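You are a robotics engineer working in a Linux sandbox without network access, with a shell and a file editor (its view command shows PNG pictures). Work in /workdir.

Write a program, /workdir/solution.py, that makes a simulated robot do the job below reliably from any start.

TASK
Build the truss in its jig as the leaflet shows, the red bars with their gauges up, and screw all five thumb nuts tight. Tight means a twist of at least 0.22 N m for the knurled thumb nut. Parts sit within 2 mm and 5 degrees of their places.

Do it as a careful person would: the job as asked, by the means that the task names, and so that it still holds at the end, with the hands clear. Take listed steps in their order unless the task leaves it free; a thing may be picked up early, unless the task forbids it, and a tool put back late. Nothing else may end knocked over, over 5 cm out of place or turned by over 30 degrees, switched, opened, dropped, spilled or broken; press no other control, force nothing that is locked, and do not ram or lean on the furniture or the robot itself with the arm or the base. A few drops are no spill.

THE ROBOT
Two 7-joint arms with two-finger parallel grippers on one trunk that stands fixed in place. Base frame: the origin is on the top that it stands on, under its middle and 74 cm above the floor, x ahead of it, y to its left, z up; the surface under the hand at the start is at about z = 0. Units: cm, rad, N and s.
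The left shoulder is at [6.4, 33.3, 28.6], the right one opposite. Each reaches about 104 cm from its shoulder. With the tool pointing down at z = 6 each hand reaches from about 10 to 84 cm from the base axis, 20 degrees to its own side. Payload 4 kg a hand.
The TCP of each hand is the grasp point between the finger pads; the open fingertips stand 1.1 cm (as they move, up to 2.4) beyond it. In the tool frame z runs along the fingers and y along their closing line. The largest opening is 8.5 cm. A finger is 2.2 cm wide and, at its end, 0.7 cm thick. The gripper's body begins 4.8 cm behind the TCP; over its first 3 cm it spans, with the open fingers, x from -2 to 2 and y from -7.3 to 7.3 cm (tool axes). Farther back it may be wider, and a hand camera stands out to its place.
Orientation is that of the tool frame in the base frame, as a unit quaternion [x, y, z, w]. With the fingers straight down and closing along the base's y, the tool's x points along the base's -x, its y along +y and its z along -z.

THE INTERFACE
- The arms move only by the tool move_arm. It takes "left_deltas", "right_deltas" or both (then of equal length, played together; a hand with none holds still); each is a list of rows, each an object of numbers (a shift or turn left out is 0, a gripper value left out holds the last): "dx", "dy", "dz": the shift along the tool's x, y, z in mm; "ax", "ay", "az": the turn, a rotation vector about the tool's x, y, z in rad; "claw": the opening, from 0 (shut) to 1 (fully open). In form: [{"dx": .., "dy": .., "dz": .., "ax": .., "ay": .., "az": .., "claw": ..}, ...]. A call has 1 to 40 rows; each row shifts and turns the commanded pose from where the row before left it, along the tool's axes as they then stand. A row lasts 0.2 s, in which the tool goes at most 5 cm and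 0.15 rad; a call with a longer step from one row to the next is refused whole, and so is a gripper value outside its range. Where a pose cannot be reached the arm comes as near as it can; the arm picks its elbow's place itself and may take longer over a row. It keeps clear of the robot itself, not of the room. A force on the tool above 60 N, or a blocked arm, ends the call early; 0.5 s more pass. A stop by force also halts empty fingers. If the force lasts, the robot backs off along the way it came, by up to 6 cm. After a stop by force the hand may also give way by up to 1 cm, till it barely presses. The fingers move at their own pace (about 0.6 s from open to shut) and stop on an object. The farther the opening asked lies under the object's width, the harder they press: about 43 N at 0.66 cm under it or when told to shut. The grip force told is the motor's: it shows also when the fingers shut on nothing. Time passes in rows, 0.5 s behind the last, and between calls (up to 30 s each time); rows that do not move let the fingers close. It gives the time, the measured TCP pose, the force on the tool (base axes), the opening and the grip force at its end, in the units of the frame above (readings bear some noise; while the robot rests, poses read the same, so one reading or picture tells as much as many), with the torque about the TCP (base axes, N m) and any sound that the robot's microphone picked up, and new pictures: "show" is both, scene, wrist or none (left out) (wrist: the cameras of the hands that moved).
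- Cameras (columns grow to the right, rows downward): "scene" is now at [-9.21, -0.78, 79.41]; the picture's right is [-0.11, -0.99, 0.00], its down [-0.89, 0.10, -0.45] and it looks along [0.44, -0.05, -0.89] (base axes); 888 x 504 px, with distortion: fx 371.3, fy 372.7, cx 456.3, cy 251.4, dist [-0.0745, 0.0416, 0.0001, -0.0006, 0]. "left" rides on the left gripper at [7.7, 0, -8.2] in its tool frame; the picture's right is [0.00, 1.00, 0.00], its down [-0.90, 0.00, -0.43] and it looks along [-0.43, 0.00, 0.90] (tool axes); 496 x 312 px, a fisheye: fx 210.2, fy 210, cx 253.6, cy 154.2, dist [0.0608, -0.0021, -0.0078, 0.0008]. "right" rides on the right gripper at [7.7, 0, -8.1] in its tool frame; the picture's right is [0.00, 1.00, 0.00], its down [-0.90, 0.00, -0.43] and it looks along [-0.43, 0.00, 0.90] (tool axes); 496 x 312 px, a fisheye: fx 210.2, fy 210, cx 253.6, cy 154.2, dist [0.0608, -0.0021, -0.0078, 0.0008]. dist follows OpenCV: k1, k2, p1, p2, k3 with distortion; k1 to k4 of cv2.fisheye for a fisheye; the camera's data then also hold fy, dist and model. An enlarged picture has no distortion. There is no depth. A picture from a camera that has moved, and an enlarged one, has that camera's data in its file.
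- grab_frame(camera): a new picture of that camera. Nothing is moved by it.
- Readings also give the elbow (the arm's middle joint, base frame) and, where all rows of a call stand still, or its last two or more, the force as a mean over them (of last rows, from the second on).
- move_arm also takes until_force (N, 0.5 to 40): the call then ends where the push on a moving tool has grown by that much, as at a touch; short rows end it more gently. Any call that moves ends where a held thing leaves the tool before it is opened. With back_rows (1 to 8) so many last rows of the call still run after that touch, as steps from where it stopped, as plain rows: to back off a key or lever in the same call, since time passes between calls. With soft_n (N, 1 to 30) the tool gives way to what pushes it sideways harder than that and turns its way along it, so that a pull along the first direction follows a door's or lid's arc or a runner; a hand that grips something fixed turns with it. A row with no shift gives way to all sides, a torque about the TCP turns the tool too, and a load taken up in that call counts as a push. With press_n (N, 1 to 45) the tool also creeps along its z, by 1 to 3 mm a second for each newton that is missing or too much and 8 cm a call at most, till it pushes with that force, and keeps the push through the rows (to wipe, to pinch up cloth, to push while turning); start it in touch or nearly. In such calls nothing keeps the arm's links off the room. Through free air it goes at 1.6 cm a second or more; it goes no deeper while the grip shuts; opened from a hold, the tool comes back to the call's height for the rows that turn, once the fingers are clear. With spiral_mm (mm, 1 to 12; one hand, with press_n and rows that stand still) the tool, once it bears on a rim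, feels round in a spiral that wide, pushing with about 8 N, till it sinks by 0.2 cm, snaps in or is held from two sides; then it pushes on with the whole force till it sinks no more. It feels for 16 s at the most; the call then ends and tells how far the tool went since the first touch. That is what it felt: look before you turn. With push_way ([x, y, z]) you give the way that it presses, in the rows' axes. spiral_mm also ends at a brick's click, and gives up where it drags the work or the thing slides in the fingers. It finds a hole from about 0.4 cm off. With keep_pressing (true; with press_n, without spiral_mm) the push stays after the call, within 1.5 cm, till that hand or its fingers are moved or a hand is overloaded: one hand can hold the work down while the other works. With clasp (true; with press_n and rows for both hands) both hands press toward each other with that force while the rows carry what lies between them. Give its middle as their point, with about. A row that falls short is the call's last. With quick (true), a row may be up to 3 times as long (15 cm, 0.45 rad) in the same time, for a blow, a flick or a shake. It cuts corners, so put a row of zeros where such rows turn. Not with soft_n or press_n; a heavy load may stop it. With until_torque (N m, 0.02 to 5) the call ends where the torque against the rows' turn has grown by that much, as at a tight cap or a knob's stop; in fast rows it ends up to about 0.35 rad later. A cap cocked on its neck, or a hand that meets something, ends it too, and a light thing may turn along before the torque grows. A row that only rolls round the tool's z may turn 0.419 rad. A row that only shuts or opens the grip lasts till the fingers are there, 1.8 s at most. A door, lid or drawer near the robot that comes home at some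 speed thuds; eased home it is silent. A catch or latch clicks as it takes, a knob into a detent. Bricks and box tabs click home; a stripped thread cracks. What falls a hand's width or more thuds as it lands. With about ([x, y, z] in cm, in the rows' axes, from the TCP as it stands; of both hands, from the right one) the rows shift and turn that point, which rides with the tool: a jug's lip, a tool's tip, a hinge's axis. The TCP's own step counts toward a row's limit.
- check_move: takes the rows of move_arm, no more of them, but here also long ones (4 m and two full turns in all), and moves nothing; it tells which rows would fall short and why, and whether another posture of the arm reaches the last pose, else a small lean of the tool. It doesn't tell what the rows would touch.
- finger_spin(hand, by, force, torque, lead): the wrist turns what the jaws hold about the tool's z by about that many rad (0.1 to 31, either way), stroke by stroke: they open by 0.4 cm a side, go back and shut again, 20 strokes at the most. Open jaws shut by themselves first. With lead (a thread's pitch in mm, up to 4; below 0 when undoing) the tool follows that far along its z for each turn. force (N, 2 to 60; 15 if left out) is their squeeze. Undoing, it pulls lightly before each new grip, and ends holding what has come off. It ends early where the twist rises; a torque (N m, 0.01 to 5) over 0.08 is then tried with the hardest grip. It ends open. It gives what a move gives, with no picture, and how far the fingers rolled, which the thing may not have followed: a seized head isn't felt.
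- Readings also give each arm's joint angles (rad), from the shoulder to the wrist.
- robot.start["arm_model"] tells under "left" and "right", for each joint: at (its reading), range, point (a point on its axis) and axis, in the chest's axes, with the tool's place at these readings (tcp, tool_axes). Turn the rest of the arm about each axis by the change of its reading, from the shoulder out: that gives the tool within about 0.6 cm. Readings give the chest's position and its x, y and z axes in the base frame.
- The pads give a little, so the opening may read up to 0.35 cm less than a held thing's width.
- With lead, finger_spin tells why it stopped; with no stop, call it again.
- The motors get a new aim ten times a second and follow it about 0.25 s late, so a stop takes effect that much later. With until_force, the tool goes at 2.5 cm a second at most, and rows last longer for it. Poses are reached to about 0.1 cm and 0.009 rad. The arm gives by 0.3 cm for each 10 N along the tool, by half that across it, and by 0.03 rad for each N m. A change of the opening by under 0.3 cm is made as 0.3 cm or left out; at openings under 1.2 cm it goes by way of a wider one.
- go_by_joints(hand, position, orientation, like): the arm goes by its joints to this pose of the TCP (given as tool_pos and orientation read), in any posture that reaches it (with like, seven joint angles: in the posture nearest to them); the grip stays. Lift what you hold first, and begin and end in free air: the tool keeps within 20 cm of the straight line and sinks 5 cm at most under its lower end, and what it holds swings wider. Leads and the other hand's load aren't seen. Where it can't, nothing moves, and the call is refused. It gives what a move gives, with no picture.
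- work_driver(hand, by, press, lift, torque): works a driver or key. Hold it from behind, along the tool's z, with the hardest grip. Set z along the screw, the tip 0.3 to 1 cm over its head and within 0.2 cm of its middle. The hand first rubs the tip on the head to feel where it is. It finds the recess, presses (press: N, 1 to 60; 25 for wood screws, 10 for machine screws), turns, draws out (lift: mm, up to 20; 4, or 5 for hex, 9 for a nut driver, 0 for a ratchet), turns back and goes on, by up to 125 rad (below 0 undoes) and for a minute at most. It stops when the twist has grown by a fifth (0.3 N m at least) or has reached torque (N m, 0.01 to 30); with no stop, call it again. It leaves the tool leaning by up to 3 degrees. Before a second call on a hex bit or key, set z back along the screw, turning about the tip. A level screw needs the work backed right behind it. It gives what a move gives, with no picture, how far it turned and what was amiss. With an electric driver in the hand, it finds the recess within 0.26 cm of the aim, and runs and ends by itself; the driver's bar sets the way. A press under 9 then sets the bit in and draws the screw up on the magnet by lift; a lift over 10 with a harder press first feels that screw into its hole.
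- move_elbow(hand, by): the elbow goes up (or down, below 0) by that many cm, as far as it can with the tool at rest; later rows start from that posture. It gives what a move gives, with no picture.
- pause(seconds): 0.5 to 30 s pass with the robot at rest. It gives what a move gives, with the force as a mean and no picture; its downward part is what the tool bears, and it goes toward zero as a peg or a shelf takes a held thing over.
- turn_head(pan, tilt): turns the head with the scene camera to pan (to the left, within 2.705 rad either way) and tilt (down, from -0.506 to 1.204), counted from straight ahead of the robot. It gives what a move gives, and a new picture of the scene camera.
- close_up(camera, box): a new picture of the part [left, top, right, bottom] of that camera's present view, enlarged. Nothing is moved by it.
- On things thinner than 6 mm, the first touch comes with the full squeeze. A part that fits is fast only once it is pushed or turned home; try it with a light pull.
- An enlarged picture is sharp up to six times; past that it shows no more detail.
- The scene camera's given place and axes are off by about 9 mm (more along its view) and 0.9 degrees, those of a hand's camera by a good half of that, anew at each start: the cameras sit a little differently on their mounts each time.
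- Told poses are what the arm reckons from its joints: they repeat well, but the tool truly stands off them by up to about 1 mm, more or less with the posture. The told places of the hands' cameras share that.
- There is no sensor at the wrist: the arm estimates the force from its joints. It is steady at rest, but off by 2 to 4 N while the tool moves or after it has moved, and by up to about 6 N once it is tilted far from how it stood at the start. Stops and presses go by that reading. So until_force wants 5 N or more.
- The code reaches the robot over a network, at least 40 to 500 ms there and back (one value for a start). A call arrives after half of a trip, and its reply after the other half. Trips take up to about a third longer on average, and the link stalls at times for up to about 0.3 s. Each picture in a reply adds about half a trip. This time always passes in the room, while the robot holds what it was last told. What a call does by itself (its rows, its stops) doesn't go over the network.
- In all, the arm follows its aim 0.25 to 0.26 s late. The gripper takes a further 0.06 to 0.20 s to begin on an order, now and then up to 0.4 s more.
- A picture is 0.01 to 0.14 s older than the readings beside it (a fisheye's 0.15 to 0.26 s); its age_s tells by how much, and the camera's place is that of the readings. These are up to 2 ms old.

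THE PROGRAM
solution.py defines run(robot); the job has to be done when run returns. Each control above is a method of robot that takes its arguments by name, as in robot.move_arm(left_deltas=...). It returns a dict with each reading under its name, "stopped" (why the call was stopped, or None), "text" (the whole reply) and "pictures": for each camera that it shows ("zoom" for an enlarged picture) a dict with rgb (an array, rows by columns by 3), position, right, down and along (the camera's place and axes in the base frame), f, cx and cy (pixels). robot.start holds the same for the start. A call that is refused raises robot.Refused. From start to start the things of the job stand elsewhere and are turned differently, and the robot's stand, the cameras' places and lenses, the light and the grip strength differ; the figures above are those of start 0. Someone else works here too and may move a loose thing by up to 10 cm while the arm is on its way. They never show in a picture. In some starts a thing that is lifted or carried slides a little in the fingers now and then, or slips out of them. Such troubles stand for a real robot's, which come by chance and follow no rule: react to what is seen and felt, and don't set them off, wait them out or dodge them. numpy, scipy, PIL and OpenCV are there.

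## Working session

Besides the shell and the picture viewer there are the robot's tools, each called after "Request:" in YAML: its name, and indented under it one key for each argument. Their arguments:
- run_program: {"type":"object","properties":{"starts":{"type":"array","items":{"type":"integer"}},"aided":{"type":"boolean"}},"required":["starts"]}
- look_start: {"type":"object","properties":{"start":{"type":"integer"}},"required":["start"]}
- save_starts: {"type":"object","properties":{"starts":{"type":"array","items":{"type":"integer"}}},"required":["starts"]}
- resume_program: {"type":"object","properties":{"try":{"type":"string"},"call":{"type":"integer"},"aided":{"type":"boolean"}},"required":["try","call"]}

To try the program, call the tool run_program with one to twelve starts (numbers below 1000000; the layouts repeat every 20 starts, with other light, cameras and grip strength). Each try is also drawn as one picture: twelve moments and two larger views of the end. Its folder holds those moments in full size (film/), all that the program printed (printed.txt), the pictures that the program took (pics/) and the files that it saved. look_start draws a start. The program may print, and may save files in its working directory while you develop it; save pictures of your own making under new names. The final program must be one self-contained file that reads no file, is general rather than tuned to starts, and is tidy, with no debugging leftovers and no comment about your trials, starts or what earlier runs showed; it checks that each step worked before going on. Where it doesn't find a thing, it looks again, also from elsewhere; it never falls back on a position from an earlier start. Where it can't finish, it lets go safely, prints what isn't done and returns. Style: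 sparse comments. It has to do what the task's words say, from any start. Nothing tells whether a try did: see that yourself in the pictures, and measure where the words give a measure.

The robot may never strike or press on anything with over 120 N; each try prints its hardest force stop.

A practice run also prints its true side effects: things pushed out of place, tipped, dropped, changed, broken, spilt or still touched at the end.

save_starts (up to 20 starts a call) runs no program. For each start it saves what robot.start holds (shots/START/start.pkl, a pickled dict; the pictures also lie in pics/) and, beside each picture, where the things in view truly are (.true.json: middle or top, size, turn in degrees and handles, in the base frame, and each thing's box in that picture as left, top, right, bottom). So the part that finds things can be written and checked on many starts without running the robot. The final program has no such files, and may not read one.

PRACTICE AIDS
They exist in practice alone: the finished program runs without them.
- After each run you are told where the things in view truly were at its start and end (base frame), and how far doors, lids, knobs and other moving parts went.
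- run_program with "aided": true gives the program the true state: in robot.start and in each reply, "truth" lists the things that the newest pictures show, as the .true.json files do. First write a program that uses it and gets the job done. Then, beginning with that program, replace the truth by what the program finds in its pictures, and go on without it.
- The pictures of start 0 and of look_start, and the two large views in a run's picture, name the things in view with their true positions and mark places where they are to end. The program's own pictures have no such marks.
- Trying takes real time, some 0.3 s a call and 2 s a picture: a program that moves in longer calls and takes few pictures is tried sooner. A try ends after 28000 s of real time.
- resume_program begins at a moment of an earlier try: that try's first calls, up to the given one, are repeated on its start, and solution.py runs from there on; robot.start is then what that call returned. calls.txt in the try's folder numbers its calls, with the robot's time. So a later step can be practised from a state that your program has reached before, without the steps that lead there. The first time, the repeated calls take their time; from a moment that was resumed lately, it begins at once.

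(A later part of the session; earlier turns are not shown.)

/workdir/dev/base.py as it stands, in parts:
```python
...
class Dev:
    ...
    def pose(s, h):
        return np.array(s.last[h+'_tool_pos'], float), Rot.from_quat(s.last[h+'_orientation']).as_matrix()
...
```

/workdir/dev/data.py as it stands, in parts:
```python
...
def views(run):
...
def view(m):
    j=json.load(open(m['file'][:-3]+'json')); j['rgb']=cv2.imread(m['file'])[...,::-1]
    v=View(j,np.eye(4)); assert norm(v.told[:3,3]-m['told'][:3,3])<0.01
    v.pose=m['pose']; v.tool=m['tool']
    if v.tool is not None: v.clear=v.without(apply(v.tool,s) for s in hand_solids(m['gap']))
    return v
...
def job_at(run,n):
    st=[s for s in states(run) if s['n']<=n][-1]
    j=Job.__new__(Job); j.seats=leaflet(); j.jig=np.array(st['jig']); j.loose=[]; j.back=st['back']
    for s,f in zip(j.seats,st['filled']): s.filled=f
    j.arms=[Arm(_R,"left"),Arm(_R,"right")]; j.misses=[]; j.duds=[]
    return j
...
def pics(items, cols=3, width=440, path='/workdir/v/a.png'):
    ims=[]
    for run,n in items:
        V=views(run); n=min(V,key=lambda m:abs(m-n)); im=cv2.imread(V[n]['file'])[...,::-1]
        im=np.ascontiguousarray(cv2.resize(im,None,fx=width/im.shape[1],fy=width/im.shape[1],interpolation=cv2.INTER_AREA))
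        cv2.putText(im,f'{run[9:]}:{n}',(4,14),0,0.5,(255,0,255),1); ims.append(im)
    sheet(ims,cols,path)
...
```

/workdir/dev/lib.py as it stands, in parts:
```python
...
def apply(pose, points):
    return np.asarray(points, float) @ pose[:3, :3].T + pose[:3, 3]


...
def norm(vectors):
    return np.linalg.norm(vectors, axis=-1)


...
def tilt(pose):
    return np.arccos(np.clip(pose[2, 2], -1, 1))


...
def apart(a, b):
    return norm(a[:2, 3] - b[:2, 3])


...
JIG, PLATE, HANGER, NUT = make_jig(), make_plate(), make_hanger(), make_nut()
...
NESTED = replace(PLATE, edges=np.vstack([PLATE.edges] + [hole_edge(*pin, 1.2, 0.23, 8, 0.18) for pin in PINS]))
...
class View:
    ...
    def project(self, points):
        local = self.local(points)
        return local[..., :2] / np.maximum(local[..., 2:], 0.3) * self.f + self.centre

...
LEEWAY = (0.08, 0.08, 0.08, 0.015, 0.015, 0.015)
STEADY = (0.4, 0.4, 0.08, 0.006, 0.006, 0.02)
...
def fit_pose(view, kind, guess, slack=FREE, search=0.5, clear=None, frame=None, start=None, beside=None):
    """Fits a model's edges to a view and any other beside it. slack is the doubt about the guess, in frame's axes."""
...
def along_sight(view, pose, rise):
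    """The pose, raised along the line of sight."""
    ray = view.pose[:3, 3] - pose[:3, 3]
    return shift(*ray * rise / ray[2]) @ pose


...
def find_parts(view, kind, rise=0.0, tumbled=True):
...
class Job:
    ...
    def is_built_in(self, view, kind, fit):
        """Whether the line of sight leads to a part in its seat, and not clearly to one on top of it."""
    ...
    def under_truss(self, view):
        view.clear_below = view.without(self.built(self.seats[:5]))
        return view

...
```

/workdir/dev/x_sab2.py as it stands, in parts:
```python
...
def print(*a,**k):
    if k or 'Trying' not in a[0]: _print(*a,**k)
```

Request:
run_program:
  starts: [300,301,302,303,304,305,306,307,308,309,310,311]

```text
start 300: the program ran to its end; ended at 1622 s after 618 calls; force stops 0; side effects: none; picture: runs/027_start300/film.png
truly, at the start (base frame, cm): truss jig middle [31.2, -3.9, 1.3], turned 171.0 degrees; gusset plate middle [43.5, 32.7, 2.2], turned -90.0 degrees; gusset plate middle [43.1, 19.1, 1.9], turned 175.0 degrees; gusset plate middle [34.9, 34.9, 2.2], turned -147.0 degrees; gusset plate middle [35.0, 24.3, 2.2], turned -90.0 degrees; gusset plate middle [21.8, 33.5, 2.0], turned -74.0 degrees; chord bar middle [42.5, -24.3, 2.1], turned 0.0 degrees; chord bar middle [42.5, -34.5, 2.1], turned 0.0 degrees; chord bar middle [42.5, -41.3, 2.1], turned 0.0 degrees; plain bar middle [42.5, -31.1, 2.1], turned 0.0 degrees; plain bar middle [42.5, -44.7, 2.1], turned 0.0 degrees; gauged bar middle [42.5, -27.7, 2.1], turned 0.0 degrees; gauged bar middle [42.5, -37.9, 2.1], turned 0.0 degrees; load hanger middle [26.7, 24.3, 1.9], turned -90.0 degrees; knurled thumb nut middle [30.6, -27.3, 1.6], turned -70.0 degrees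; knurled thumb nut middle [31.5, -34.5, 1.6], turned -90.0 degrees
truly, at the end (base frame, cm): truss jig middle [31.2, -3.9, 1.3], turned 171.0 degrees; gusset plate middle [19.0, 2.4, 2.8], turned -131.0 degrees; gusset plate middle [44.7, -1.6, 2.8], turned 49.0 degrees; gusset plate middle [36.6, -11.7, 2.8], turned 169.0 degrees; gusset plate middle [31.9, 0.4, 2.8], turned -130.0 degrees; gusset plate middle [23.7, -9.7, 2.8], turned 109.0 degrees; chord bar middle [38.3, -0.5, 2.9], turned -8.0 degrees; chord bar middle [25.5, 1.4, 2.9], turned -8.0 degrees; chord bar middle [30.2, -10.7, 2.9], turned -8.0 degrees; plain bar middle [34.2, -5.6, 2.9], turned 112.0 degrees; plain bar middle [21.4, -3.6, 2.9], turned 112.0 degrees; gauged bar middle [40.7, -6.6, 2.9], turned 52.0 degrees; gauged bar middle [27.8, -4.6, 2.9], turned 52.0 degrees; load hanger middle [32.3, 3.7, 2.9], turned 172.0 degrees; knurled thumb nut middle [44.7, -1.6, 4.0], turned -65.0 degrees; knurled thumb nut middle [19.0, 2.4, 4.0], turned 1.0 degrees
The truss is built and its five nuts are tight.

start 301: the program ran to its end; ended at 1823 s after 628 calls; force stops 0; side effects: none; picture: runs/027_start301/film.png
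truly, at the start (base frame, cm): truss jig middle [29.9, 10.8, 1.3], turned 19.0 degrees; gusset plate middle [43.7, 48.3, 2.2], turned -92.0 degrees; gusset plate middle [43.2, 37.4, 2.2], turned 87.0 degrees; gusset plate middle [36.4, 51.9, 2.2], turned -15.0 degrees; gusset plate middle [35.0, 42.8, 2.2], turned 26.0 degrees; gusset plate middle [24.4, 49.7, 2.2], turned -114.0 degrees; chord bar middle [42.5, -9.3, 2.1], turned 0.0 degrees; chord bar middle [42.5, -19.5, 2.1], turned 0.0 degrees; chord bar middle [42.5, -26.3, 2.1], turned 0.0 degrees; plain bar middle [42.5, -16.1, 2.1], turned 0.0 degrees; plain bar middle [42.5, -29.7, 2.1], turned 0.0 degrees; gauged bar middle [42.5, -12.7, 2.1], turned 0.0 degrees; gauged bar middle [42.5, -22.9, 2.1], turned 0.0 degrees; load hanger middle [26.6, 40.5, 1.9], turned -92.0 degrees; knurled thumb nut middle [31.1, -16.5, 1.6], turned 36.0 degrees; knurled thumb nut middle [29.9, -25.4, 1.6], turned -69.0 degrees
truly, at the end (base frame, cm): truss jig middle [29.9, 10.8, 1.3], turned 19.0 degrees; gusset plate middle [43.6, 10.9, 2.8], turned -163.0 degrees; gusset plate middle [19.1, 2.4, 2.8], turned 17.0 degrees; gusset plate middle [21.5, 15.1, 2.8], turned -103.0 degrees; gusset plate middle [31.3, 6.6, 2.8], turned -43.0 degrees; gusset plate middle [33.8, 19.4, 2.8], turned -163.0 degrees; chord bar middle [25.2, 4.5, 2.9], turned 20.0 degrees; chord bar middle [37.5, 8.7, 2.9], turned 20.0 degrees; chord bar middle [27.6, 17.2, 2.9], turned 20.0 degrees; plain bar middle [26.4, 10.9, 2.9], turned 139.0 degrees; plain bar middle [38.7, 15.1, 2.9], turned 140.0 degrees; gauged bar middle [20.3, 8.8, 2.9], turned 80.0 degrees; gauged bar middle [32.6, 13.0, 2.9], turned 80.0 degrees; load hanger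 middle [32.4, 3.5, 2.9], turned 18.0 degrees; knurled thumb nut middle [19.1, 2.4, 4.0], turned 66.0 degrees; knurled thumb nut middle [43.6, 10.9, 4.0], turned -27.0 degrees
Trying again: the left arm stopped: stopped in row 18 (left hand): the held thing left the tool; the commanded pose is now the measured one.
Trying again: the gusset plate has left the fingers.
The truss is built and its five nuts are tight.

start 302: the program ran to its end; ended at 1597 s after 542 calls; force stops 0; side effects: none; picture: runs/027_start302/film.png
truly, at the start (base frame, cm): truss jig middle [31.0, 8.5, 1.3], turned -90.0 degrees; gusset plate middle [37.9, 44.7, 2.2], turned -85.0 degrees; gusset plate middle [38.7, 36.3, 2.2], turned -85.0 degrees; gusset plate middle [29.4, 43.9, 2.2], turned -85.0 degrees; gusset plate middle [30.2, 35.5, 2.2], turned -85.0 degrees; gusset plate middle [20.6, 44.6, 2.2], turned 139.0 degrees; chord bar middle [37.6, -15.9, 2.1], turned 0.0 degrees; chord bar middle [37.6, -26.1, 2.1], turned 0.0 degrees; chord bar middle [37.5, -32.9, 2.1], turned 0.0 degrees; plain bar middle [37.6, -22.7, 2.1], turned 0.0 degrees; plain bar middle [37.5, -36.3, 2.1], turned 0.0 degrees; gauged bar middle [37.6, -19.3, 2.1], turned 0.0 degrees; gauged bar middle [37.5, -29.5, 2.1], turned 0.0 degrees; load hanger middle [21.9, 34.7, 1.9], turned -85.0 degrees; knurled thumb nut middle [26.3, -14.3, 1.6], turned -177.0 degrees; knurled thumb nut middle [26.6, -26.0, 1.6], turned -90.0 degrees
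truly, at the end (base frame, cm): truss jig middle [31.0, 8.5, 1.3], turned -90.0 degrees; gusset plate middle [37.9, 15.0, 2.8], turned -153.0 degrees; gusset plate middle [26.6, 8.5, 2.8], turned -152.0 degrees; gusset plate middle [26.6, -4.5, 2.8], turned 148.0 degrees; gusset plate middle [26.6, 21.5, 2.8], turned -152.0 degrees; gusset plate middle [37.9, 2.0, 2.8], turned -33.0 degrees; chord bar middle [26.6, 15.0, 2.9], turned 91.0 degrees; chord bar middle [26.6, 2.0, 2.9], turned 90.0 degrees; chord bar middle [37.8, 8.5, 2.9], turned 91.0 degrees; plain bar middle [32.3, 11.7, 2.9], turned 31.0 degrees; plain bar middle [32.2, -1.2, 2.9], turned 31.0 degrees; gauged bar middle [32.3, 18.2, 2.9], turned 151.0 degrees; gauged bar middle [32.2, 5.2, 2.9], turned -29.0 degrees; load hanger middle [23.4, 8.5, 2.9], turned -90.0 degrees; knurled thumb nut middle [26.6, 21.5, 4.0], turned -138.0 degrees; knurled thumb nut middle [26.6, -4.5, 4.0], turned -91.0 degrees
Trying again: a gusset plate is not where it was seen.
The truss is built and its five nuts are tight.

start 303: the program ran to its end; ended at 1605 s after 580 calls; force stops 0; side effects: none; picture: runs/027_start303/film.png
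truly, at the start (base frame, cm): truss jig middle [31.0, 3.5, 1.3], turned -90.0 degrees; gusset plate middle [38.6, 38.9, 2.2], turned -92.0 degrees; gusset plate middle [38.4, 30.5, 2.2], turned -92.0 degrees; gusset plate middle [30.2, 39.2, 2.2], turned -92.0 degrees; gusset plate middle [29.9, 30.8, 2.2], turned -92.0 degrees; gusset plate middle [19.6, 39.7, 2.2], turned 20.0 degrees; chord bar middle [37.5, -19.3, 2.1], turned 0.0 degrees; chord bar middle [37.5, -29.5, 2.1], turned 0.0 degrees; chord bar middle [37.5, -36.3, 2.1], turned 0.0 degrees; plain bar middle [37.5, -26.1, 2.1], turned 0.0 degrees; plain bar middle [37.5, -39.7, 2.1], turned 0.0 degrees; gauged bar middle [37.5, -22.7, 2.1], turned 0.0 degrees; gauged bar middle [37.5, -32.9, 2.1], turned 0.0 degrees; load hanger middle [21.5, 31.1, 1.9], turned -92.0 degrees; knurled thumb nut middle [25.1, -17.2, 1.6], turned -78.0 degrees; knurled thumb nut middle [26.2, -24.0, 1.6], turned 108.0 degrees
truly, at the end (base frame, cm): truss jig middle [31.0, 3.5, 1.3], turned -90.0 degrees; gusset plate middle [37.9, -3.0, 2.8], turned 147.0 degrees; gusset plate middle [26.6, 3.5, 2.8], turned 148.0 degrees; gusset plate middle [26.6, -9.5, 2.8], turned 148.0 degrees; gusset plate middle [26.6, 16.5, 2.8], turned -92.0 degrees; gusset plate middle [37.9, 10.0, 2.8], turned -32.0 degrees; chord bar middle [26.6, 10.0, 2.9], turned 91.0 degrees; chord bar middle [26.6, -3.0, 2.9], turned 90.0 degrees; chord bar middle [37.9, 3.5, 2.9], turned 91.0 degrees; plain bar middle [32.2, 6.8, 2.9], turned 31.0 degrees; plain bar middle [32.2, -6.2, 2.9], turned 31.0 degrees; gauged bar middle [32.2, 13.2, 2.9], turned 151.0 degrees; gauged bar middle [32.2, 0.2, 2.9], turned -30.0 degrees; load hanger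 middle [23.4, 3.5, 2.9], turned -89.0 degrees; knurled thumb nut middle [26.6, 16.5, 4.0], turned -37.0 degrees; knurled thumb nut middle [26.6, 3.5, 4.0], turned 126.0 degrees
Trying again: a gusset plate is not where it was seen.
Trying again: the right arm stopped: stopped in row 5 (right hand): the held thing left the tool; the commanded pose is now the measured one.
The truss is built and its five nuts are tight.

start 304: the program ran to its end; ended at 1597 s after 552 calls; force stops 0; side effects: none; picture: runs/027_start304/film.png
truly, at the start (base frame, cm): truss jig middle [31.0, 8.5, 1.3], turned -90.0 degrees; gusset plate middle [37.8, 41.4, 2.2], turned -87.0 degrees; gusset plate middle [38.3, 33.0, 2.2], turned -87.0 degrees; gusset plate middle [29.3, 40.9, 2.2], turned -87.0 degrees; gusset plate middle [29.8, 32.5, 2.2], turned -87.0 degrees; gusset plate middle [21.4, 43.3, 2.2], turned 50.0 degrees; chord bar middle [37.5, -14.3, 2.1], turned 0.0 degrees; chord bar middle [37.5, -24.5, 2.1], turned 0.0 degrees; chord bar middle [37.5, -31.3, 2.1], turned 0.0 degrees; plain bar middle [37.5, -21.1, 2.1], turned 0.0 degrees; plain bar middle [37.5, -34.7, 2.1], turned 0.0 degrees; gauged bar middle [37.5, -17.7, 2.1], turned 0.0 degrees; gauged bar middle [37.5, -27.9, 2.1], turned 0.0 degrees; load hanger middle [21.4, 32.1, 1.9], turned -87.0 degrees; knurled thumb nut middle [24.5, -16.2, 1.6], turned -13.0 degrees; knurled thumb nut middle [26.5, -24.5, 1.6], turned -90.0 degrees
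truly, at the end (base frame, cm): truss jig middle [31.0, 8.5, 1.3], turned -90.0 degrees; gusset plate middle [37.9, 15.0, 2.8], turned -153.0 degrees; gusset plate middle [26.6, 8.5, 2.8], turned -152.0 degrees; gusset plate middle [26.6, -4.5, 2.8], turned 147.0 degrees; gusset plate middle [26.6, 21.5, 2.8], turned -92.0 degrees; gusset plate middle [37.9, 2.0, 2.8], turned -153.0 degrees; chord bar middle [26.6, 15.0, 2.9], turned 91.0 degrees; chord bar middle [26.6, 2.0, 2.9], turned 91.0 degrees; chord bar middle [37.8, 8.5, 2.9], turned 91.0 degrees; plain bar middle [32.3, 11.7, 2.9], turned 31.0 degrees; plain bar middle [32.2, -1.3, 2.9], turned 31.0 degrees; gauged bar middle [32.2, 5.2, 2.9], turned -29.0 degrees; gauged bar middle [32.3, 18.2, 2.9], turned 151.0 degrees; load hanger middle [23.4, 8.5, 2.9], turned -90.0 degrees; knurled thumb nut middle [26.6, 21.5, 4.0], turned 34.0 degrees; knurled thumb nut middle [26.6, -4.5, 4.0], turned -84.0 degrees
The truss is built and its five nuts are tight.

start 305: the program ran to its end; ended at 1797 s after 549 calls; force stops 0; side effects: none; picture: runs/027_start305/film.png
truly, at the start (base frame, cm): truss jig middle [36.0, -1.5, 1.3], turned -90.0 degrees; gusset plate middle [43.5, 32.7, 2.2], turned -90.0 degrees; gusset plate middle [36.0, 20.5, 2.2], turned 98.0 degrees; gusset plate middle [35.6, 37.5, 2.1], turned 107.0 degrees; gusset plate middle [36.3, 28.6, 2.2], turned -19.0 degrees; gusset plate middle [22.3, 38.4, 1.9], turned -9.0 degrees; chord bar middle [42.5, -24.3, 2.1], turned 0.0 degrees; chord bar middle [42.5, -34.5, 2.1], turned 0.0 degrees; chord bar middle [42.5, -41.3, 2.1], turned 0.0 degrees; plain bar middle [42.5, -31.1, 2.1], turned 0.0 degrees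; plain bar middle [42.5, -44.7, 2.1], turned 0.0 degrees; gauged bar middle [42.5, -27.7, 2.1], turned 0.0 degrees; gauged bar middle [42.5, -37.9, 2.1], turned 0.0 degrees; load hanger middle [26.7, 24.3, 1.9], turned -90.0 degrees; knurled thumb nut middle [33.0, -28.2, 1.6], turned -156.0 degrees; knurled thumb nut middle [31.5, -34.5, 1.6], turned -90.0 degrees
truly, at the end (base frame, cm): truss jig middle [36.0, -1.5, 1.3], turned -90.0 degrees; gusset plate middle [31.6, -14.5, 2.8], turned -92.0 degrees; gusset plate middle [31.6, 11.5, 2.8], turned 88.0 degrees; gusset plate middle [42.9, 5.0, 2.8], turned 88.0 degrees; gusset plate middle [31.6, -1.5, 2.8], turned -32.0 degrees; gusset plate middle [42.9, -8.0, 2.8], turned 147.0 degrees; chord bar middle [31.6, 5.0, 2.9], turned 91.0 degrees; chord bar middle [31.6, -8.0, 2.9], turned 91.0 degrees; chord bar middle [42.9, -1.5, 2.9], turned 91.0 degrees; plain bar middle [37.2, 1.7, 2.9], turned 31.0 degrees; plain bar middle [37.2, -11.3, 2.9], turned 31.0 degrees; gauged bar middle [37.3, 8.2, 2.9], turned -30.0 degrees; gauged bar middle [37.3, -4.8, 2.9], turned -29.0 degrees; load hanger middle [28.4, -1.4, 2.9], turned -92.0 degrees; knurled thumb nut middle [31.6, 11.5, 4.0], turned -45.0 degrees; knurled thumb nut middle [31.6, -1.5, 4.0], turned -14.0 degrees
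The truss is built and its five nuts are tight.

start 306: the program ran to its end; ended at 1619 s after 577 calls; force stops 0; side effects: none; picture: runs/027_start306/film.png
truly, at the start (base frame, cm): truss jig middle [27.5, 9.7, 1.3], turned 162.0 degrees; gusset plate middle [37.2, 41.6, 2.2], turned 65.0 degrees; gusset plate middle [38.5, 34.3, 2.2], turned -90.0 degrees; gusset plate middle [29.2, 46.3, 2.2], turned -124.0 degrees; gusset plate middle [28.9, 31.4, 2.2], turned -80.0 degrees; gusset plate middle [21.5, 42.7, 2.2], turned -90.0 degrees; chord bar middle [37.5, -14.3, 2.1], turned 0.0 degrees; chord bar middle [37.5, -24.5, 2.1], turned 0.0 degrees; chord bar middle [37.5, -31.3, 2.1], turned 0.0 degrees; plain bar middle [37.5, -21.1, 2.1], turned 0.0 degrees; plain bar middle [37.5, -34.7, 2.1], turned 0.0 degrees; gauged bar middle [37.5, -17.7, 2.1], turned 0.0 degrees; gauged bar middle [37.5, -27.9, 2.1], turned 0.0 degrees; load hanger middle [21.7, 34.3, 1.9], turned -90.0 degrees; knurled thumb nut middle [24.5, -12.7, 1.6], turned 115.0 degrees; knurled thumb nut middle [26.5, -24.5, 1.6], turned -90.0 degrees
truly, at the end (base frame, cm): truss jig middle [27.5, 9.7, 1.3], turned 162.0 degrees; gusset plate middle [16.5, 17.8, 2.8], turned 100.0 degrees; gusset plate middle [28.8, 13.9, 2.8], turned -140.0 degrees; gusset plate middle [31.6, 1.2, 2.8], turned 100.0 degrees; gusset plate middle [41.2, 9.9, 2.8], turned -80.0 degrees; gusset plate middle [19.2, 5.1, 2.8], turned -80.0 degrees; chord bar middle [35.0, 11.9, 2.9], turned -17.0 degrees; chord bar middle [22.7, 15.8, 2.9], turned -17.0 degrees; chord bar middle [25.5, 3.1, 2.9], turned -17.0 degrees; plain bar middle [30.2, 7.5, 2.9], turned 103.0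 degrees; plain bar middle [17.9, 11.5, 2.9], turned 103.0 degrees; gauged bar middle [36.4, 5.6, 2.9], turned 43.0 degrees; gauged bar middle [24.1, 9.5, 2.9], turned 43.0 degrees; load hanger middle [29.9, 17.0, 2.9], turned 162.0 degrees; knurled thumb nut middle [41.2, 9.9, 4.0], turned 87.0 degrees; knurled thumb nut middle [31.6, 1.2, 4.0], turned -62.0 degrees
Trying again: the left arm stopped: stopped in row 9 (left hand): the held thing left the tool; the commanded pose is now the measured one.
Trying again: the left arm stopped: stopped in row 5 (left hand): the held thing left the tool; the commanded pose is now the measured one.
The truss is built and its five nuts are tight.

start 307: the program ran to its end; ended at 1809 s after 590 calls; force stops 0; side effects: none; picture: runs/027_start307/film.png
truly, at the start (base frame, cm): truss jig middle [31.0, 8.5, 1.3], turned -90.0 degrees; gusset plate middle [37.8, 46.1, 2.2], turned -69.0 degrees; gusset plate middle [37.4, 30.9, 2.2], turned -26.0 degrees; gusset plate middle [29.9, 43.3, 2.2], turned -89.0 degrees; gusset plate middle [30.1, 34.9, 2.2], turned -89.0 degrees; gusset plate middle [18.1, 46.9, 2.2], turned -75.0 degrees; chord bar middle [38.1, -15.4, 2.1], turned -3.0 degrees; chord bar middle [37.6, -25.6, 2.1], turned -3.0 degrees; chord bar middle [37.3, -32.4, 2.1], turned -3.0 degrees; plain bar middle [37.8, -22.2, 2.1], turned -3.0 degrees; plain bar middle [37.2, -35.8, 2.1], turned -3.0 degrees; gauged bar middle [38.0, -18.8, 2.1], turned -3.0 degrees; gauged bar middle [37.5, -29.0, 2.1], turned -3.0 degrees; load hanger middle [21.7, 34.7, 1.9], turned -89.0 degrees; knurled thumb nut middle [25.3, -14.8, 1.6], turned 178.0 degrees; knurled thumb nut middle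 [23.4, -28.5, 1.6], turned -179.0 degrees
truly, at the end (base frame, cm): truss jig middle [31.0, 8.5, 1.3], turned -90.0 degrees; gusset plate middle [37.9, 15.0, 2.8], turned -153.0 degrees; gusset plate middle [26.6, 21.5, 2.8], turned -152.0 degrees; gusset plate middle [26.6, -4.5, 2.8], turned 147.0 degrees; gusset plate middle [26.6, 8.5, 2.8], turned 88.0 degrees; gusset plate middle [37.9, 2.0, 2.8], turned 87.0 degrees; chord bar middle [26.6, 15.0, 2.9], turned 91.0 degrees; chord bar middle [26.6, 2.0, 2.9], turned 90.0 degrees; chord bar middle [37.8, 8.5, 2.9], turned 91.0 degrees; plain bar middle [32.3, 11.7, 2.9], turned 31.0 degrees; plain bar middle [32.2, -1.3, 2.9], turned 31.0 degrees; gauged bar middle [32.2, 18.2, 2.9], turned 150.0 degrees; gauged bar middle [32.2, 5.2, 2.9], turned -30.0 degrees; load hanger middle [23.4, 8.6, 2.9], turned -92.0 degrees; knurled thumb nut middle [26.6, 21.5, 4.0], turned -148.0 degrees; knurled thumb nut middle [26.6, -4.5, 4.0], turned -152.0 degrees
Trying again: a gusset plate is not where it was seen.
Trying again: a gusset plate is not where it was seen.
Trying again: a thumb nut is not where it was seen.
The truss is built and its five nuts are tight.

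start 308: the program ran to its end; ended at 1526 s after 561 calls; force stops 0; side effects: none; picture: runs/027_start308/film.png
truly, at the start (base frame, cm): truss jig middle [31.0, 8.5, 1.3], turned -90.0 degrees; gusset plate middle [38.5, 42.7, 2.2], turned -90.0 degrees; gusset plate middle [38.1, 32.2, 2.2], turned -29.0 degrees; gusset plate middle [30.0, 42.7, 2.2], turned -90.0 degrees; gusset plate middle [29.0, 35.4, 2.2], turned -41.0 degrees; gusset plate middle [21.5, 42.7, 2.2], turned -90.0 degrees; chord bar middle [37.6, -14.3, 2.1], turned 0.0 degrees; chord bar middle [37.5, -24.5, 2.1], turned 0.0 degrees; chord bar middle [37.5, -31.3, 2.1], turned 0.0 degrees; plain bar middle [37.5, -21.1, 2.1], turned 0.0 degrees; plain bar middle [37.5, -34.7, 2.1], turned 0.0 degrees; gauged bar middle [37.6, -17.7, 2.1], turned 0.0 degrees; gauged bar middle [37.5, -27.9, 2.1], turned 0.0 degrees; load hanger middle [21.7, 34.3, 1.9], turned -90.0 degrees; knurled thumb nut middle [26.6, -16.0, 1.6], turned -90.0 degrees; knurled thumb nut middle [27.0, -26.9, 1.6], turned 46.0 degrees
truly, at the end (base frame, cm): truss jig middle [31.0, 8.5, 1.3], turned -90.0 degrees; gusset plate middle [37.9, 2.0, 2.8], turned 147.0 degrees; gusset plate middle [26.6, 21.5, 2.8], turned -152.0 degrees; gusset plate middle [26.6, -4.5, 2.8], turned 147.0 degrees; gusset plate middle [26.6, 8.5, 2.8], turned 148.0 degrees; gusset plate middle [37.9, 15.0, 2.8], turned -33.0 degrees; chord bar middle [26.6, 15.0, 2.9], turned 90.0 degrees; chord bar middle [26.6, 2.0, 2.9], turned 91.0 degrees; chord bar middle [37.8, 8.5, 2.9], turned 91.0 degrees; plain bar middle [32.2, 11.7, 2.9], turned 30.0 degrees; plain bar middle [32.2, -1.2, 2.9], turned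 31.0 degrees; gauged bar middle [32.2, 18.2, 2.9], turned 150.0 degrees; gauged bar middle [32.2, 5.3, 2.9], turned -29.0 degrees; load hanger middle [23.4, 8.5, 2.9], turned -90.0 degrees; knurled thumb nut middle [26.6, 21.5, 4.0], turned -6.0 degrees; knurled thumb nut middle [26.6, -4.5, 4.0], turned 49.0 degrees
The truss is built and its five nuts are tight.

start 309: the program ran to its end; ended at 1595 s after 560 calls; force stops 0; side effects: none; picture: runs/027_start309/film.png
truly, at the start (base frame, cm): truss jig middle [30.9, 5.7, 1.3], turned 172.0 degrees; gusset plate middle [43.4, 39.9, 2.2], turned -87.0 degrees; gusset plate middle [43.8, 31.6, 2.2], turned -87.0 degrees; gusset plate middle [33.8, 40.3, 2.2], turned 166.0 degrees; gusset plate middle [35.3, 31.2, 2.2], turned -87.0 degrees; gusset plate middle [23.1, 41.0, 2.2], turned 48.0 degrees; chord bar middle [42.5, -19.3, 2.1], turned 0.0 degrees; chord bar middle [42.5, -29.5, 2.1], turned 0.0 degrees; chord bar middle [42.5, -36.3, 2.1], turned 0.0 degrees; plain bar middle [42.5, -26.1, 2.1], turned 0.0 degrees; plain bar middle [42.5, -39.7, 2.1], turned 0.0 degrees; gauged bar middle [42.5, -22.7, 2.1], turned 0.0 degrees; gauged bar middle [42.5, -32.9, 2.1], turned 0.0 degrees; load hanger middle [27.0, 30.8, 1.9], turned -87.0 degrees; knurled thumb nut middle [31.9, -19.4, 1.6], turned 50.0 degrees; knurled thumb nut middle [31.5, -29.5, 1.6], turned -90.0 degrees
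truly, at the end (base frame, cm): truss jig middle [30.9, 5.7, 1.3], turned 172.0 degrees; gusset plate middle [36.3, -2.0, 2.8], turned -131.0 degrees; gusset plate middle [31.5, 10.0, 2.8], turned -131.0 degrees; gusset plate middle [18.7, 11.9, 2.8], turned 50.0 degrees; gusset plate middle [44.4, 8.2, 2.8], turned -130.0 degrees; gusset plate middle [23.5, -0.2, 2.8], turned 49.0 degrees; chord bar middle [38.0, 9.1, 2.9], turned -8.0 degrees; chord bar middle [25.1, 11.0, 2.9], turned -8.0 degrees; chord bar middle [29.9, -1.1, 2.9], turned -8.0 degrees; plain bar middle [33.9, 4.0, 2.9], turned 112.0 degrees; plain bar middle [21.1, 5.9, 2.9], turned 112.0 degrees; gauged bar middle [40.4, 3.0, 2.9], turned 52.0 degrees; gauged bar middle [27.5, 4.9, 2.9], turned 52.0 degrees; load hanger middle [32.1, 13.3, 2.9], turned 171.0 degrees; knurled thumb nut middle [44.4, 8.2, 4.0], turned 62.0 degrees; knurled thumb nut middle [18.7, 11.9, 4.0], turned -6.0 degrees
The truss is built and its five nuts are tight.

start 310: the program ran to its end; ended at 1606 s after 604 calls; force stops 0; side effects: none; picture: runs/027_start310/film.png
truly, at the start (base frame, cm): truss jig middle [29.0, 10.9, 1.3], turned 8.0 degrees; gusset plate middle [38.5, 42.7, 2.2], turned -90.0 degrees; gusset plate middle [36.3, 29.1, 1.9], turned -2.0 degrees; gusset plate middle [30.1, 43.6, 2.2], turned -36.0 degrees; gusset plate middle [30.0, 34.3, 2.2], turned -90.0 degrees; gusset plate middle [21.5, 42.7, 2.2], turned -90.0 degrees; chord bar middle [37.5, -14.3, 2.1], turned 0.0 degrees; chord bar middle [37.5, -24.5, 2.1], turned 0.0 degrees; chord bar middle [37.5, -31.3, 2.1], turned 0.0 degrees; plain bar middle [37.5, -21.1, 2.1], turned 0.0 degrees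; plain bar middle [37.5, -34.7, 2.1], turned 0.0 degrees; gauged bar middle [37.5, -17.7, 2.1], turned 0.0 degrees; gauged bar middle [37.5, -27.9, 2.1], turned 0.0 degrees; load hanger middle [21.7, 34.3, 1.9], turned -90.0 degrees; knurled thumb nut middle [26.5, -16.0, 1.6], turned -90.0 degrees; knurled thumb nut middle [26.5, -24.5, 1.6], turned -90.0 degrees
truly, at the end (base frame, cm): truss jig middle [29.0, 10.9, 1.3], turned 8.0 degrees; gusset plate middle [42.5, 8.4, 2.8], turned -174.0 degrees; gusset plate middle [16.7, 4.8, 2.8], turned 6.0 degrees; gusset plate middle [21.6, 16.8, 2.8], turned -115.0 degrees; gusset plate middle [29.6, 6.6, 2.8], turned -174.0 degrees; gusset plate middle [34.5, 18.6, 2.8], turned -115.0 degrees; chord bar middle [23.2, 5.7, 2.9], turned 9.0 degrees; chord bar middle [36.0, 7.4, 2.9], turned 9.0 degrees; chord bar middle [28.1, 17.7, 2.9], turned 9.0 degrees; plain bar middle [25.6, 11.7, 2.9], turned 129.0 degrees; plain bar middle [38.5, 13.5, 2.9], turned 129.0 degrees; gauged bar middle [19.2, 10.8, 2.9], turned 69.0 degrees; gauged bar middle [32.1, 12.6, 2.9], turned 69.0 degrees; load hanger middle [30.0, 3.3, 2.9], turned 7.0 degrees; knurled thumb nut middle [16.7, 4.8, 4.0], turned -46.0 degrees; knurled thumb nut middle [29.6, 6.6, 4.0], turned -48.0 degrees
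The truss is built and its five nuts are tight.

start 311: the program ran to its end; ended at 1883 s after 609 calls; force stops 0; side effects: none; picture: runs/027_start311/film.png
truly, at the start (base frame, cm): truss jig middle [25.7, 10.1, 1.3], turned -92.0 degrees; gusset plate middle [38.5, 42.7, 2.2], turned -90.0 degrees; gusset plate middle [38.5, 34.3, 2.2], turned -90.0 degrees; gusset plate middle [28.2, 43.3, 2.2], turned 13.0 degrees; gusset plate middle [30.0, 34.3, 2.2], turned -90.0 degrees; gusset plate middle [20.1, 45.7, 2.2], turned 22.0 degrees; chord bar middle [37.4, -14.9, 2.1], turned -1.0 degrees; chord bar middle [37.1, -25.1, 2.1], turned -1.0 degrees; chord bar middle [37.0, -31.9, 2.1], turned -1.0 degrees; plain bar middle [37.2, -21.7, 2.1], turned -1.0 degrees; plain bar middle [36.9, -35.3, 2.1], turned -1.0 degrees; gauged bar middle [37.3, -18.3, 2.1], turned -1.0 degrees; gauged bar middle [37.1, -28.5, 2.1], turned -1.0 degrees; load hanger middle [21.7, 34.3, 1.9], turned -90.0 degrees; knurled thumb nut middle [26.3, -16.4, 1.6], turned -91.0 degrees; knurled thumb nut middle [26.1, -24.9, 1.6], turned -91.0 degrees
truly, at the end (base frame, cm): truss jig middle [25.7, 10.1, 1.3], turned -92.0 degrees; gusset plate middle [32.7, 16.4, 2.8], turned -34.0 degrees; gusset plate middle [21.3, 10.2, 2.8], turned 147.0 degrees; gusset plate middle [21.0, -2.8, 2.8], turned -94.0 degrees; gusset plate middle [21.7, 23.2, 2.8], turned -93.0 degrees; gusset plate middle [32.4, 3.4, 2.8], turned -154.0 degrees; chord bar middle [21.5, 16.7, 2.9], turned 89.0 degrees; chord bar middle [21.1, 3.7, 2.9], turned 89.0 degrees; chord bar middle [32.5, 9.9, 2.9], turned 89.0 degrees; plain bar middle [27.0, 13.3, 2.9], turned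 29.0 degrees; plain bar middle [26.7, 0.3, 2.9], turned 29.0 degrees; gauged bar middle [27.2, 19.8, 2.9], turned 149.0 degrees; gauged bar middle [26.8, 6.8, 2.9], turned 149.0 degrees; load hanger middle [18.1, 10.3, 2.9], turned -92.0 degrees; knurled thumb nut middle [21.7, 23.2, 4.0], turned -46.0 degrees; knurled thumb nut middle [21.0, -2.8, 4.0], turned -63.0 degrees
Trying again: a gusset plate is not where it was seen.
Trying again: a gusset plate is not where it was seen.
Trying again: a gusset plate is not where it was seen.
Trying again: a gusset plate is not where it was seen.
The truss is built and its five nuts are tight.
```

```bash
cd /workdir; for d in runs/027*; do echo "$d tight: $(grep ' spin ' $d/log.txt | grep -c 'torque asked') slip: $(grep ' spin ' $d/log.txt | grep -c 'slip') spins: $(grep -c ' spin ' $d/log.txt) inserts: $(grep -c '   height' $d/log.txt) $(grep -i 'hardest' $d/printed.txt)"; done; grep -B2 -A6 "not where" runs/027_start311/log.txt | grep -v "options\|runs on" | cut -c1-130 | head -44; grep ' spin ' runs/027_start311/log.txt | tail -2 | cut -c1-260
```

```text
runs/027_start300 tight: 5 slip: 0 spins: 15 inserts: 21 
runs/027_start301 tight: 5 slip: 0 spins: 15 inserts: 13 
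runs/027_start302 tight: 5 slip: 0 spins: 15 inserts: 13 
runs/027_start303 tight: 6 slip: 0 spins: 16 inserts: 13 
runs/027_start304 tight: 5 slip: 0 spins: 15 inserts: 14 
runs/027_start305 tight: 1 slip: 4 spins: 16 inserts: 13 
runs/027_start306 tight: 5 slip: 0 spins: 15 inserts: 14 
runs/027_start307 tight: 5 slip: 0 spins: 15 inserts: 14 
runs/027_start308 tight: 5 slip: 0 spins: 15 inserts: 17 
runs/027_start309 tight: 5 slip: 0 spins: 15 inserts: 18 
runs/027_start310 tight: 5 slip: 0 spins: 15 inserts: 24 
runs/027_start311 tight: 5 slip: 0 spins: 15 inserts: 13 
119/232   found gusset plate [21.073 -3.086  3.677] 0.32 0.93
123/236 TROUBLE a gusset plate is not where it was seen
126/250 seat 4 gusset plate
131/279   found gusset plate [21.588 -3.033  4.018] 0.46 0.92
136/291 TROUBLE a gusset plate is not where it was seen
139/302 seat 4 gusset plate
150/343   found gusset plate [32.73  16.956  3.752] 0.43 0.95
154/347 TROUBLE a gusset plate is not where it was seen
157/356 seat 4 gusset plate
168/398   found gusset plate [32.692 16.976  3.726] 0.43 0.95
172/402 TROUBLE a gusset plate is not where it was seen
175/412 seat 4 gusset plate
198/477   found gusset plate [19.869 45.642  0.683] 0.05 0.95
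201/484    look 0.98 [20.119 45.708  0.793] [0.25  0.067 0.11 ] [-0.022 -0.048  0.011] 0.006
201/484    level [20.113 45.7    0.785]
204/489   grip left 4.39 23.6 [ 0.024 -0.013 -0.018] [2.1, -2.0, 1.1] [-0.304, 0.532, 0.469, 2.522, -0.529, 0.344, 0.864]
594/1840    spin right None 15.708 6 [ 0.115 -0.045 -0.258] roll 1.5 -1.63 [1.138, 0.667, 0.3, 1.82, -0.291, 0.709, -1.368]
603/1872    spin right the twist at the wrist rose to the torque asked for 3.997 3 [ 0.074 -0.039 -0.147] roll 1.5 -1.57 [1.143, 0.665, 0.302, 1.833, -0.295, 0.688, -1.304]
```

```bash
cd /workdir; grep ' spin ' runs/027_start305/log.txt | grep -o "slip, at about [0-9.]* N m"; for s in 300 308 309 310; do echo "== $s $(grep -m1 ' grip ' runs/027_start$s/log.txt | cut -c1-40)"; grep " cal " runs/027_start$s/log.txt | cut -c1-90; awk '$2=="seat"{if(o)print o; o="s"$3} $2=="height"{o=o" "$3} $2=="grip"{o=o" "$3} END{print o}' runs/027_start$s/log.txt | awk 'NF>3'; done; cd dev; cat > t_b.py <<'E'
from data import *
run='027_start311'; V=views(run)
for n in (119,131,150,168):
    j=job_at(run,n); v=j.under_truss(view(V[n]))
    for f in [f for r in (0,2) for f in find_parts(v,PLATE,r)]:
        if j.is_built_in(v,PLATE,f): continue
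        s=min([s for s in j.seats[:5] if s.filled],key=lambda s:norm(v.project(apply(j.jig@s.pose,[0,0,1]))-v.project(apply(f.pose,[0,0,1]))))
        g=[fit_pose(v,NESTED,j.jig@s.pose,sl,0.25) for sl in (STEADY,LEEWAY)]
        print(run[-3:],n,round(f.support,2),f.pose[:3,3],round(tilt(f.pose),2),'off',round(apart(along_sight(v,f.pose,1.4-f.pose[2,3]),j.jig@s.pose),2),'seat',[(round(x.support,2),round(x.seen,2)) for x in g],round(norm(v.pose[:3,3]-f.pose[:3,3])))
pics([(run,119),(run,131),(run,125)],3,440)
E
OMP_NUM_THREADS=1 python3 t_b.py
```

```text
slip, at about 0.38 N m
slip, at about 0.37 N m
slip, at about 0.38 N m
slip, at about 0.37 N m
== 300 53/98   grip right 4.4 38.4 [-0.017 -0.0
23/41 cal right [ 0.003 -0.374 -0.608] [0.003 0.01  0.001] [32.033  0.559] 2.9874 [(1.0, 0
40/64 cal left [-0.246  0.305 -0.095] [-0.003  0.004  0.001] [31.856  0.385] 2.989 [(1.0, 
42/70 scene cal 0.9759036144578314 [-0.321 -0.499  0.097]
s0 right 0.39 0.32 0.45 0.05
s5 right 0.36 0.47 0.6 0.05
s7 right 0.48 -0.05
== 308 50/91   grip left 4.39 32.3 [ 0.01  -0.0
23/40 cal right [-0.32  -0.065 -0.503] [-0.002 -0.003  0.014] [26.674  8.515] -1.5707 [(1.
40/64 cal left [-0.068  0.362  0.099] [-0.004 -0.006  0.002] [26.627  8.476] -1.5714 [(1.0
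42/69 scene cal 0.9765625 [0.139 0.294 1.351]
s11 right 0.34 0.47 0.54 -0.08
== 309 50/94   grip left 4.39 19.0 [ 0.078  0.0
23/43 cal right [-0.236 -0.229  0.477] [ 0.005  0.003 -0.   ] [31.538 10.097] 2.9969 [(1.0
40/68 cal left [ 0.247  0.293 -0.756] [0.001 0.005 0.01 ] [31.572  9.941] 2.9956 [(0.92, 0
42/74 scene cal 0.9919354838709677 [0.587 0.229 0.805]
s6 right 0.42 0.66 0.47 0.55 0.05
s7 right 0.54 0.08
== 310 50/93   grip right 4.4 18.2 [ 0.068  0.0
23/40 cal right [ 0.023 -0.673 -0.849] [0.002 0.006 0.005] [29.554  6.647] 0.1411 [(1.0, 0
40/64 cal left [-0.108  0.152 -0.885] [ 0.005 -0.001  0.   ] [29.613  6.494] 0.1421 [(0.98
42/68 scene cal 0.9558232931726908 [ 0.572  0.153 -0.222]
s4 right 0.51 0.42 0.43 0.0
s5 right 0.42 -0.08
s6 right 0.44 0.65 0.65 0.01
s7 right 0.52 0.51 0.56 0.46 0.48
311 119 0.93 [21.073 -3.086  3.677] 0.32 off 0.36 seat [(0.0, 0.0), (0.0, 0.0)] 22
311 131 0.92 [21.588 -3.033  4.018] 0.46 off 0.57 seat [(0.0, 0.0), (0.0, 0.0)] 21
311 150 0.95 [32.73  16.956  3.752] 0.43 off 0.55 seat [(0.0, 0.0), (0.0, 0.0)] 22
311 168 0.95 [32.692 16.976  3.726] 0.43 off 0.56 seat [(0.0, 0.0), (0.0, 0.0)] 22
```

View /workdir/v/a.png

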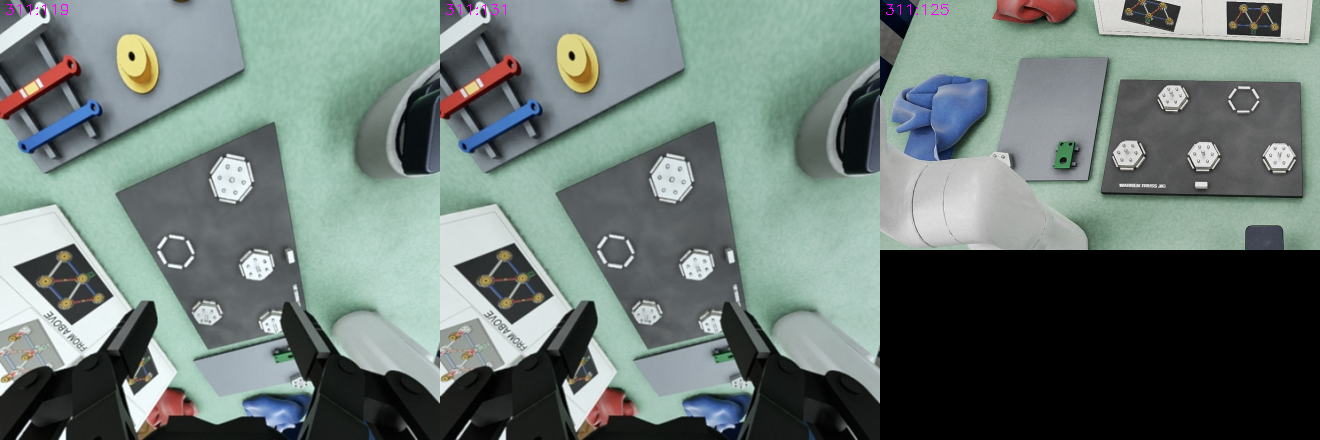

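```bash
cd /workdir; awk '$2=="seat"{s=$3} s==6||s==7' runs/027_start310/log.txt | grep -v "options\|stop \|level\|runs on\|neighb" | cut -c1-165 | head -80
```

```text
178/269 seat 6 blue bar
181/274    look 0.96 [ 37.486 -24.33    1.743] [-0.248  0.271  0.302] [ 0.001 -0.007 -0.001] 0.007
184/278   grip right 0.89 22.4 [ 0.025 -0.033  0.037] [-0.4, -0.9, 0.1] [0.192, 0.557, -0.099, 2.241, 0.159, 0.351, -0.426]
187/282    hold 0.83 0.78 [-0.054  0.073 -0.08 ] [-0.     0.     0.001] gap 0.89 free 0.76 -0.0
187/282    jig 0.98 0.23 [0.    0.001 0.002] [ 0.003  0.002 -0.   ]
187/282    plate 1 0.0 0.0 [ 0. -0.  0.] 0.0
187/282    plate 2 0.85 1.0 [-0.013 -0.026  0.001] 0.011
188/285    pre [-0.007 -0.05   0.817] [ 0.001  0.    -0.004]
189/287    low [ 0.043 -0.02   0.417] [ 0.001  0.002 -0.004] [-5.5, -4.4, 15.6] [0.836, 0.771, -0.152, 1.625, 0.152, 0.754, -0.916]
190/287    hold 0.83 0.78 [ 0.022  0.004 -0.023] [-0. -0. -0.] gap 0.89 free 0.81 0.002
190/287    height 0.44
194/290    hold 0.81 0.78 [ 0.038 -0.003 -0.083] [-0.     0.01   0.001] gap 0.89 free 0.81 0.01
194/290    jig 1.0 0.22 [-0.027  0.031 -0.017] [ 0.003  0.002 -0.   ]
194/290    plate 1 0.0 0.0 [ 0.  0. -0.] -0.0
194/290    plate 2 0.85 1.0 [0.027 0.047 0.001] -0.001
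195/293    pre [-0.011  0.023  0.862] [-0.001  0.002 -0.002]
196/296    low [-0.001  0.073  0.652] [ 0.003  0.009 -0.002] [-1.1, 0.7, -0.1] [0.836, 0.771, -0.152, 1.62, 0.145, 0.761, -0.902]
196/296    height 0.65
200/299    hold 0.84 0.76 [ 0.014 -0.006 -0.035] [-0.001  0.009 -0.   ] gap 0.93 free 0.84 0.009
200/299    jig 0.98 0.23 [ 0.002 -0.028 -0.028] [ 0.003  0.002 -0.   ]
200/299    plate 1 0.0 0.0 [ 0. -0.  0.] 0.0
200/299    plate 2 0.89 1.0 [0.022 0.052 0.001] -0.002
201/302    pre [0.014 0.053 0.831] [-0.003  0.001 -0.   ]
202/304    low [0.004 0.053 0.651] [-0.005  0.003 -0.   ] [-1.1, -2.0, 0.7] [0.831, 0.78, -0.152, 1.602, 0.133, 0.782, -0.89]
202/304    height 0.65
206/307    hold 0.81 0.78 [-0.046  0.003  0.08 ] [-0.     0.001  0.   ] gap 0.89 free 0.8 0.002
206/307    jig 0.97 0.24 [ 0.021 -0.001  0.008] [ 0.003  0.002 -0.   ]
206/307    plate 1 0.0 0.0 [ 0. -0. -0.] 0.0
206/307    plate 2 0.93 1.0 [0.03  0.055 0.001] -0.003
207/310    pre [0.031 0.027 0.84 ] [-0.005  0.002  0.002]
208/313    low [ 0.041 -0.083  0.01 ] [ 0.003 -0.001  0.004] [-3.2, -6.5, 11.5] [0.826, 0.785, -0.152, 1.614, 0.124, 0.763, -0.881]
208/313    height 0.01
214/317    jig 1.0 0.25 [0.032 0.002 0.   ] [0.003 0.004 0.   ]
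214/317    plate 1 1.0 0.8 [-0.006  0.029  0.   ] -0.004
214/317    plate 2 0.8 0.83 [-0.016  0.027  0.001] -0.013
214/317    sight 0.95 1.0 0.07 0.0 [-0.027  0.053  0.   ] 0.4 free 0.93 0.02 of 6
214/317 seat 7 blue bar
217/322    look 0.99 [ 37.512 -31.12    1.729] [-0.193  0.267  0.215] [ 0.003 -0.009 -0.003] 0.007
220/326   grip right 0.89 22.4 [-0.014 -0.004 -0.016] [-0.8, -1.2, 0.2] [0.0, 0.541, -0.079, 2.278, 0.134, 0.326, -0.195]
223/331    hold 0.83 0.76 [-0.006  0.079 -0.032] [0.    0.    0.002] gap 0.89 free 0.79 -0.011
223/331    jig 1.0 0.18 [-0.011 -0.059  0.043] [-0.005  0.002  0.003]
223/331    plate 3 0.0 0.0 [0. 0. 0.] 0.0
223/331    plate 4 0.75 1.0 [-0.044  0.001  0.001] 0.004
224/334    pre [0.057 0.024 0.8  ] [ 0.001 -0.001  0.001]
225/337    low [0.077 0.104 0.52 ] [ 0.003  0.002 -0.001] [-3.1, -3.9, 17.1] [1.096, 0.853, -0.115, 1.421, 0.115, 0.876, -1.103]
225/337    height 0.52
229/340    hold 0.8 0.78 [-0.005 -0.009 -0.016] [-0.     0.    -0.001] gap 0.93 free 0.81 -0.011
229/340    jig 1.0 0.2 [-0.013 -0.004 -0.   ] [-0.005  0.002  0.002]
229/340    plate 3 0.0 0.0 [ 0.  0. -0.] -0.0
229/340    plate 4 0.96 1.0 [-0.034  0.026  0.001] -0.003
230/342    pre [ 0.105 -0.054  0.849] [ 0.001 -0.     0.002]
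231/345    low [ 0.035 -0.004  0.509] [-0.001 -0.     0.002] [-2.8, -3.2, 0.8] [1.089, 0.855, -0.131, 1.419, 0.131, 0.88, -1.115]
231/345    height 0.51
235/348    hold 0.8 0.78 [-0.     0.    -0.001] [-0.     0.    -0.001] gap 0.93 free 0.81 -0.007
235/348    jig 1.0 0.2 [-0.029  0.011  0.004] [-0.005  0.002  0.001]
235/348    plate 3 0.0 0.0 [0. 0. 0.] 0.0
235/348    plate 4 0.81 1.0 [0.003 0.046 0.001] -0.002
236/351    pre [ 0.081 -0.001  0.836] [0.001 0.    0.003]
237/354    low [-0.019  0.039  0.556] [0.003 0.004 0.001] [-3.0, -7.0, 17.3] [1.091, 0.855, -0.127, 1.419, 0.127, 0.876, -1.112]
237/354    height 0.56
241/356    hold 0.81 0.78 [-0.005 -0.002 -0.001] [-0.     0.    -0.001] gap 0.93 free 0.81 0.014
241/356    jig 1.0 0.21 [-0.005  0.014 -0.004] [-0.005  0.002  0.001]
241/356    plate 3 0.0 0.0 [ 0.  0. -0.] 0.0
241/356    plate 4 0.84 1.0 [0.006 0.044 0.   ] -0.004
242/359    pre [-0.012 -0.005  0.825] [0.001 0.001 0.002]
243/362    low [0.098 0.005 0.455] [-0.001  0.003  0.002] [-2.7, -8.3, 18.2] [1.096, 0.855, -0.12, 1.422, 0.122, 0.876, -1.112]
243/362    height 0.46
247/364    hold 0.81 0.78 [ 0.004  0.    -0.005] [-0.     0.     0.001] gap 0.93 free 0.83 0.012
247/364    jig 1.0 0.2 [-0.001  0.002 -0.007] [-0.005  0.002  0.   ]
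247/364    plate 3 0.0 0.0 [-0.  0. -0.] -0.0
247/364    plate 4 0.85 1.0 [-0.013  0.027  0.001] -0.008
248/367    pre [-0.039  0.057  0.783] [0.    0.001 0.001]
249/370    low [0.031 0.007 0.483] [0.    0.003 0.001] [-1.1, -2.3, 0.2] [1.096, 0.855, -0.117, 1.421, 0.117, 0.876, -1.107]
249/370    height 0.48
255/375    jig 1.0 0.22 [0.019 0.007 0.055] [-0.005  0.002 -0.001]
255/375    plate 3 1.0 0.75 [ 0.021  0.042 -0.001] -0.003
255/375    plate 4 0.9 0.84 [-0.003  0.028  0.001] -0.012
255/375    sight 0.93 1.0 0.03 0.0 [ 0.005  0.011 -0.002] 0.38 free 0.93 0.03 of 7
```

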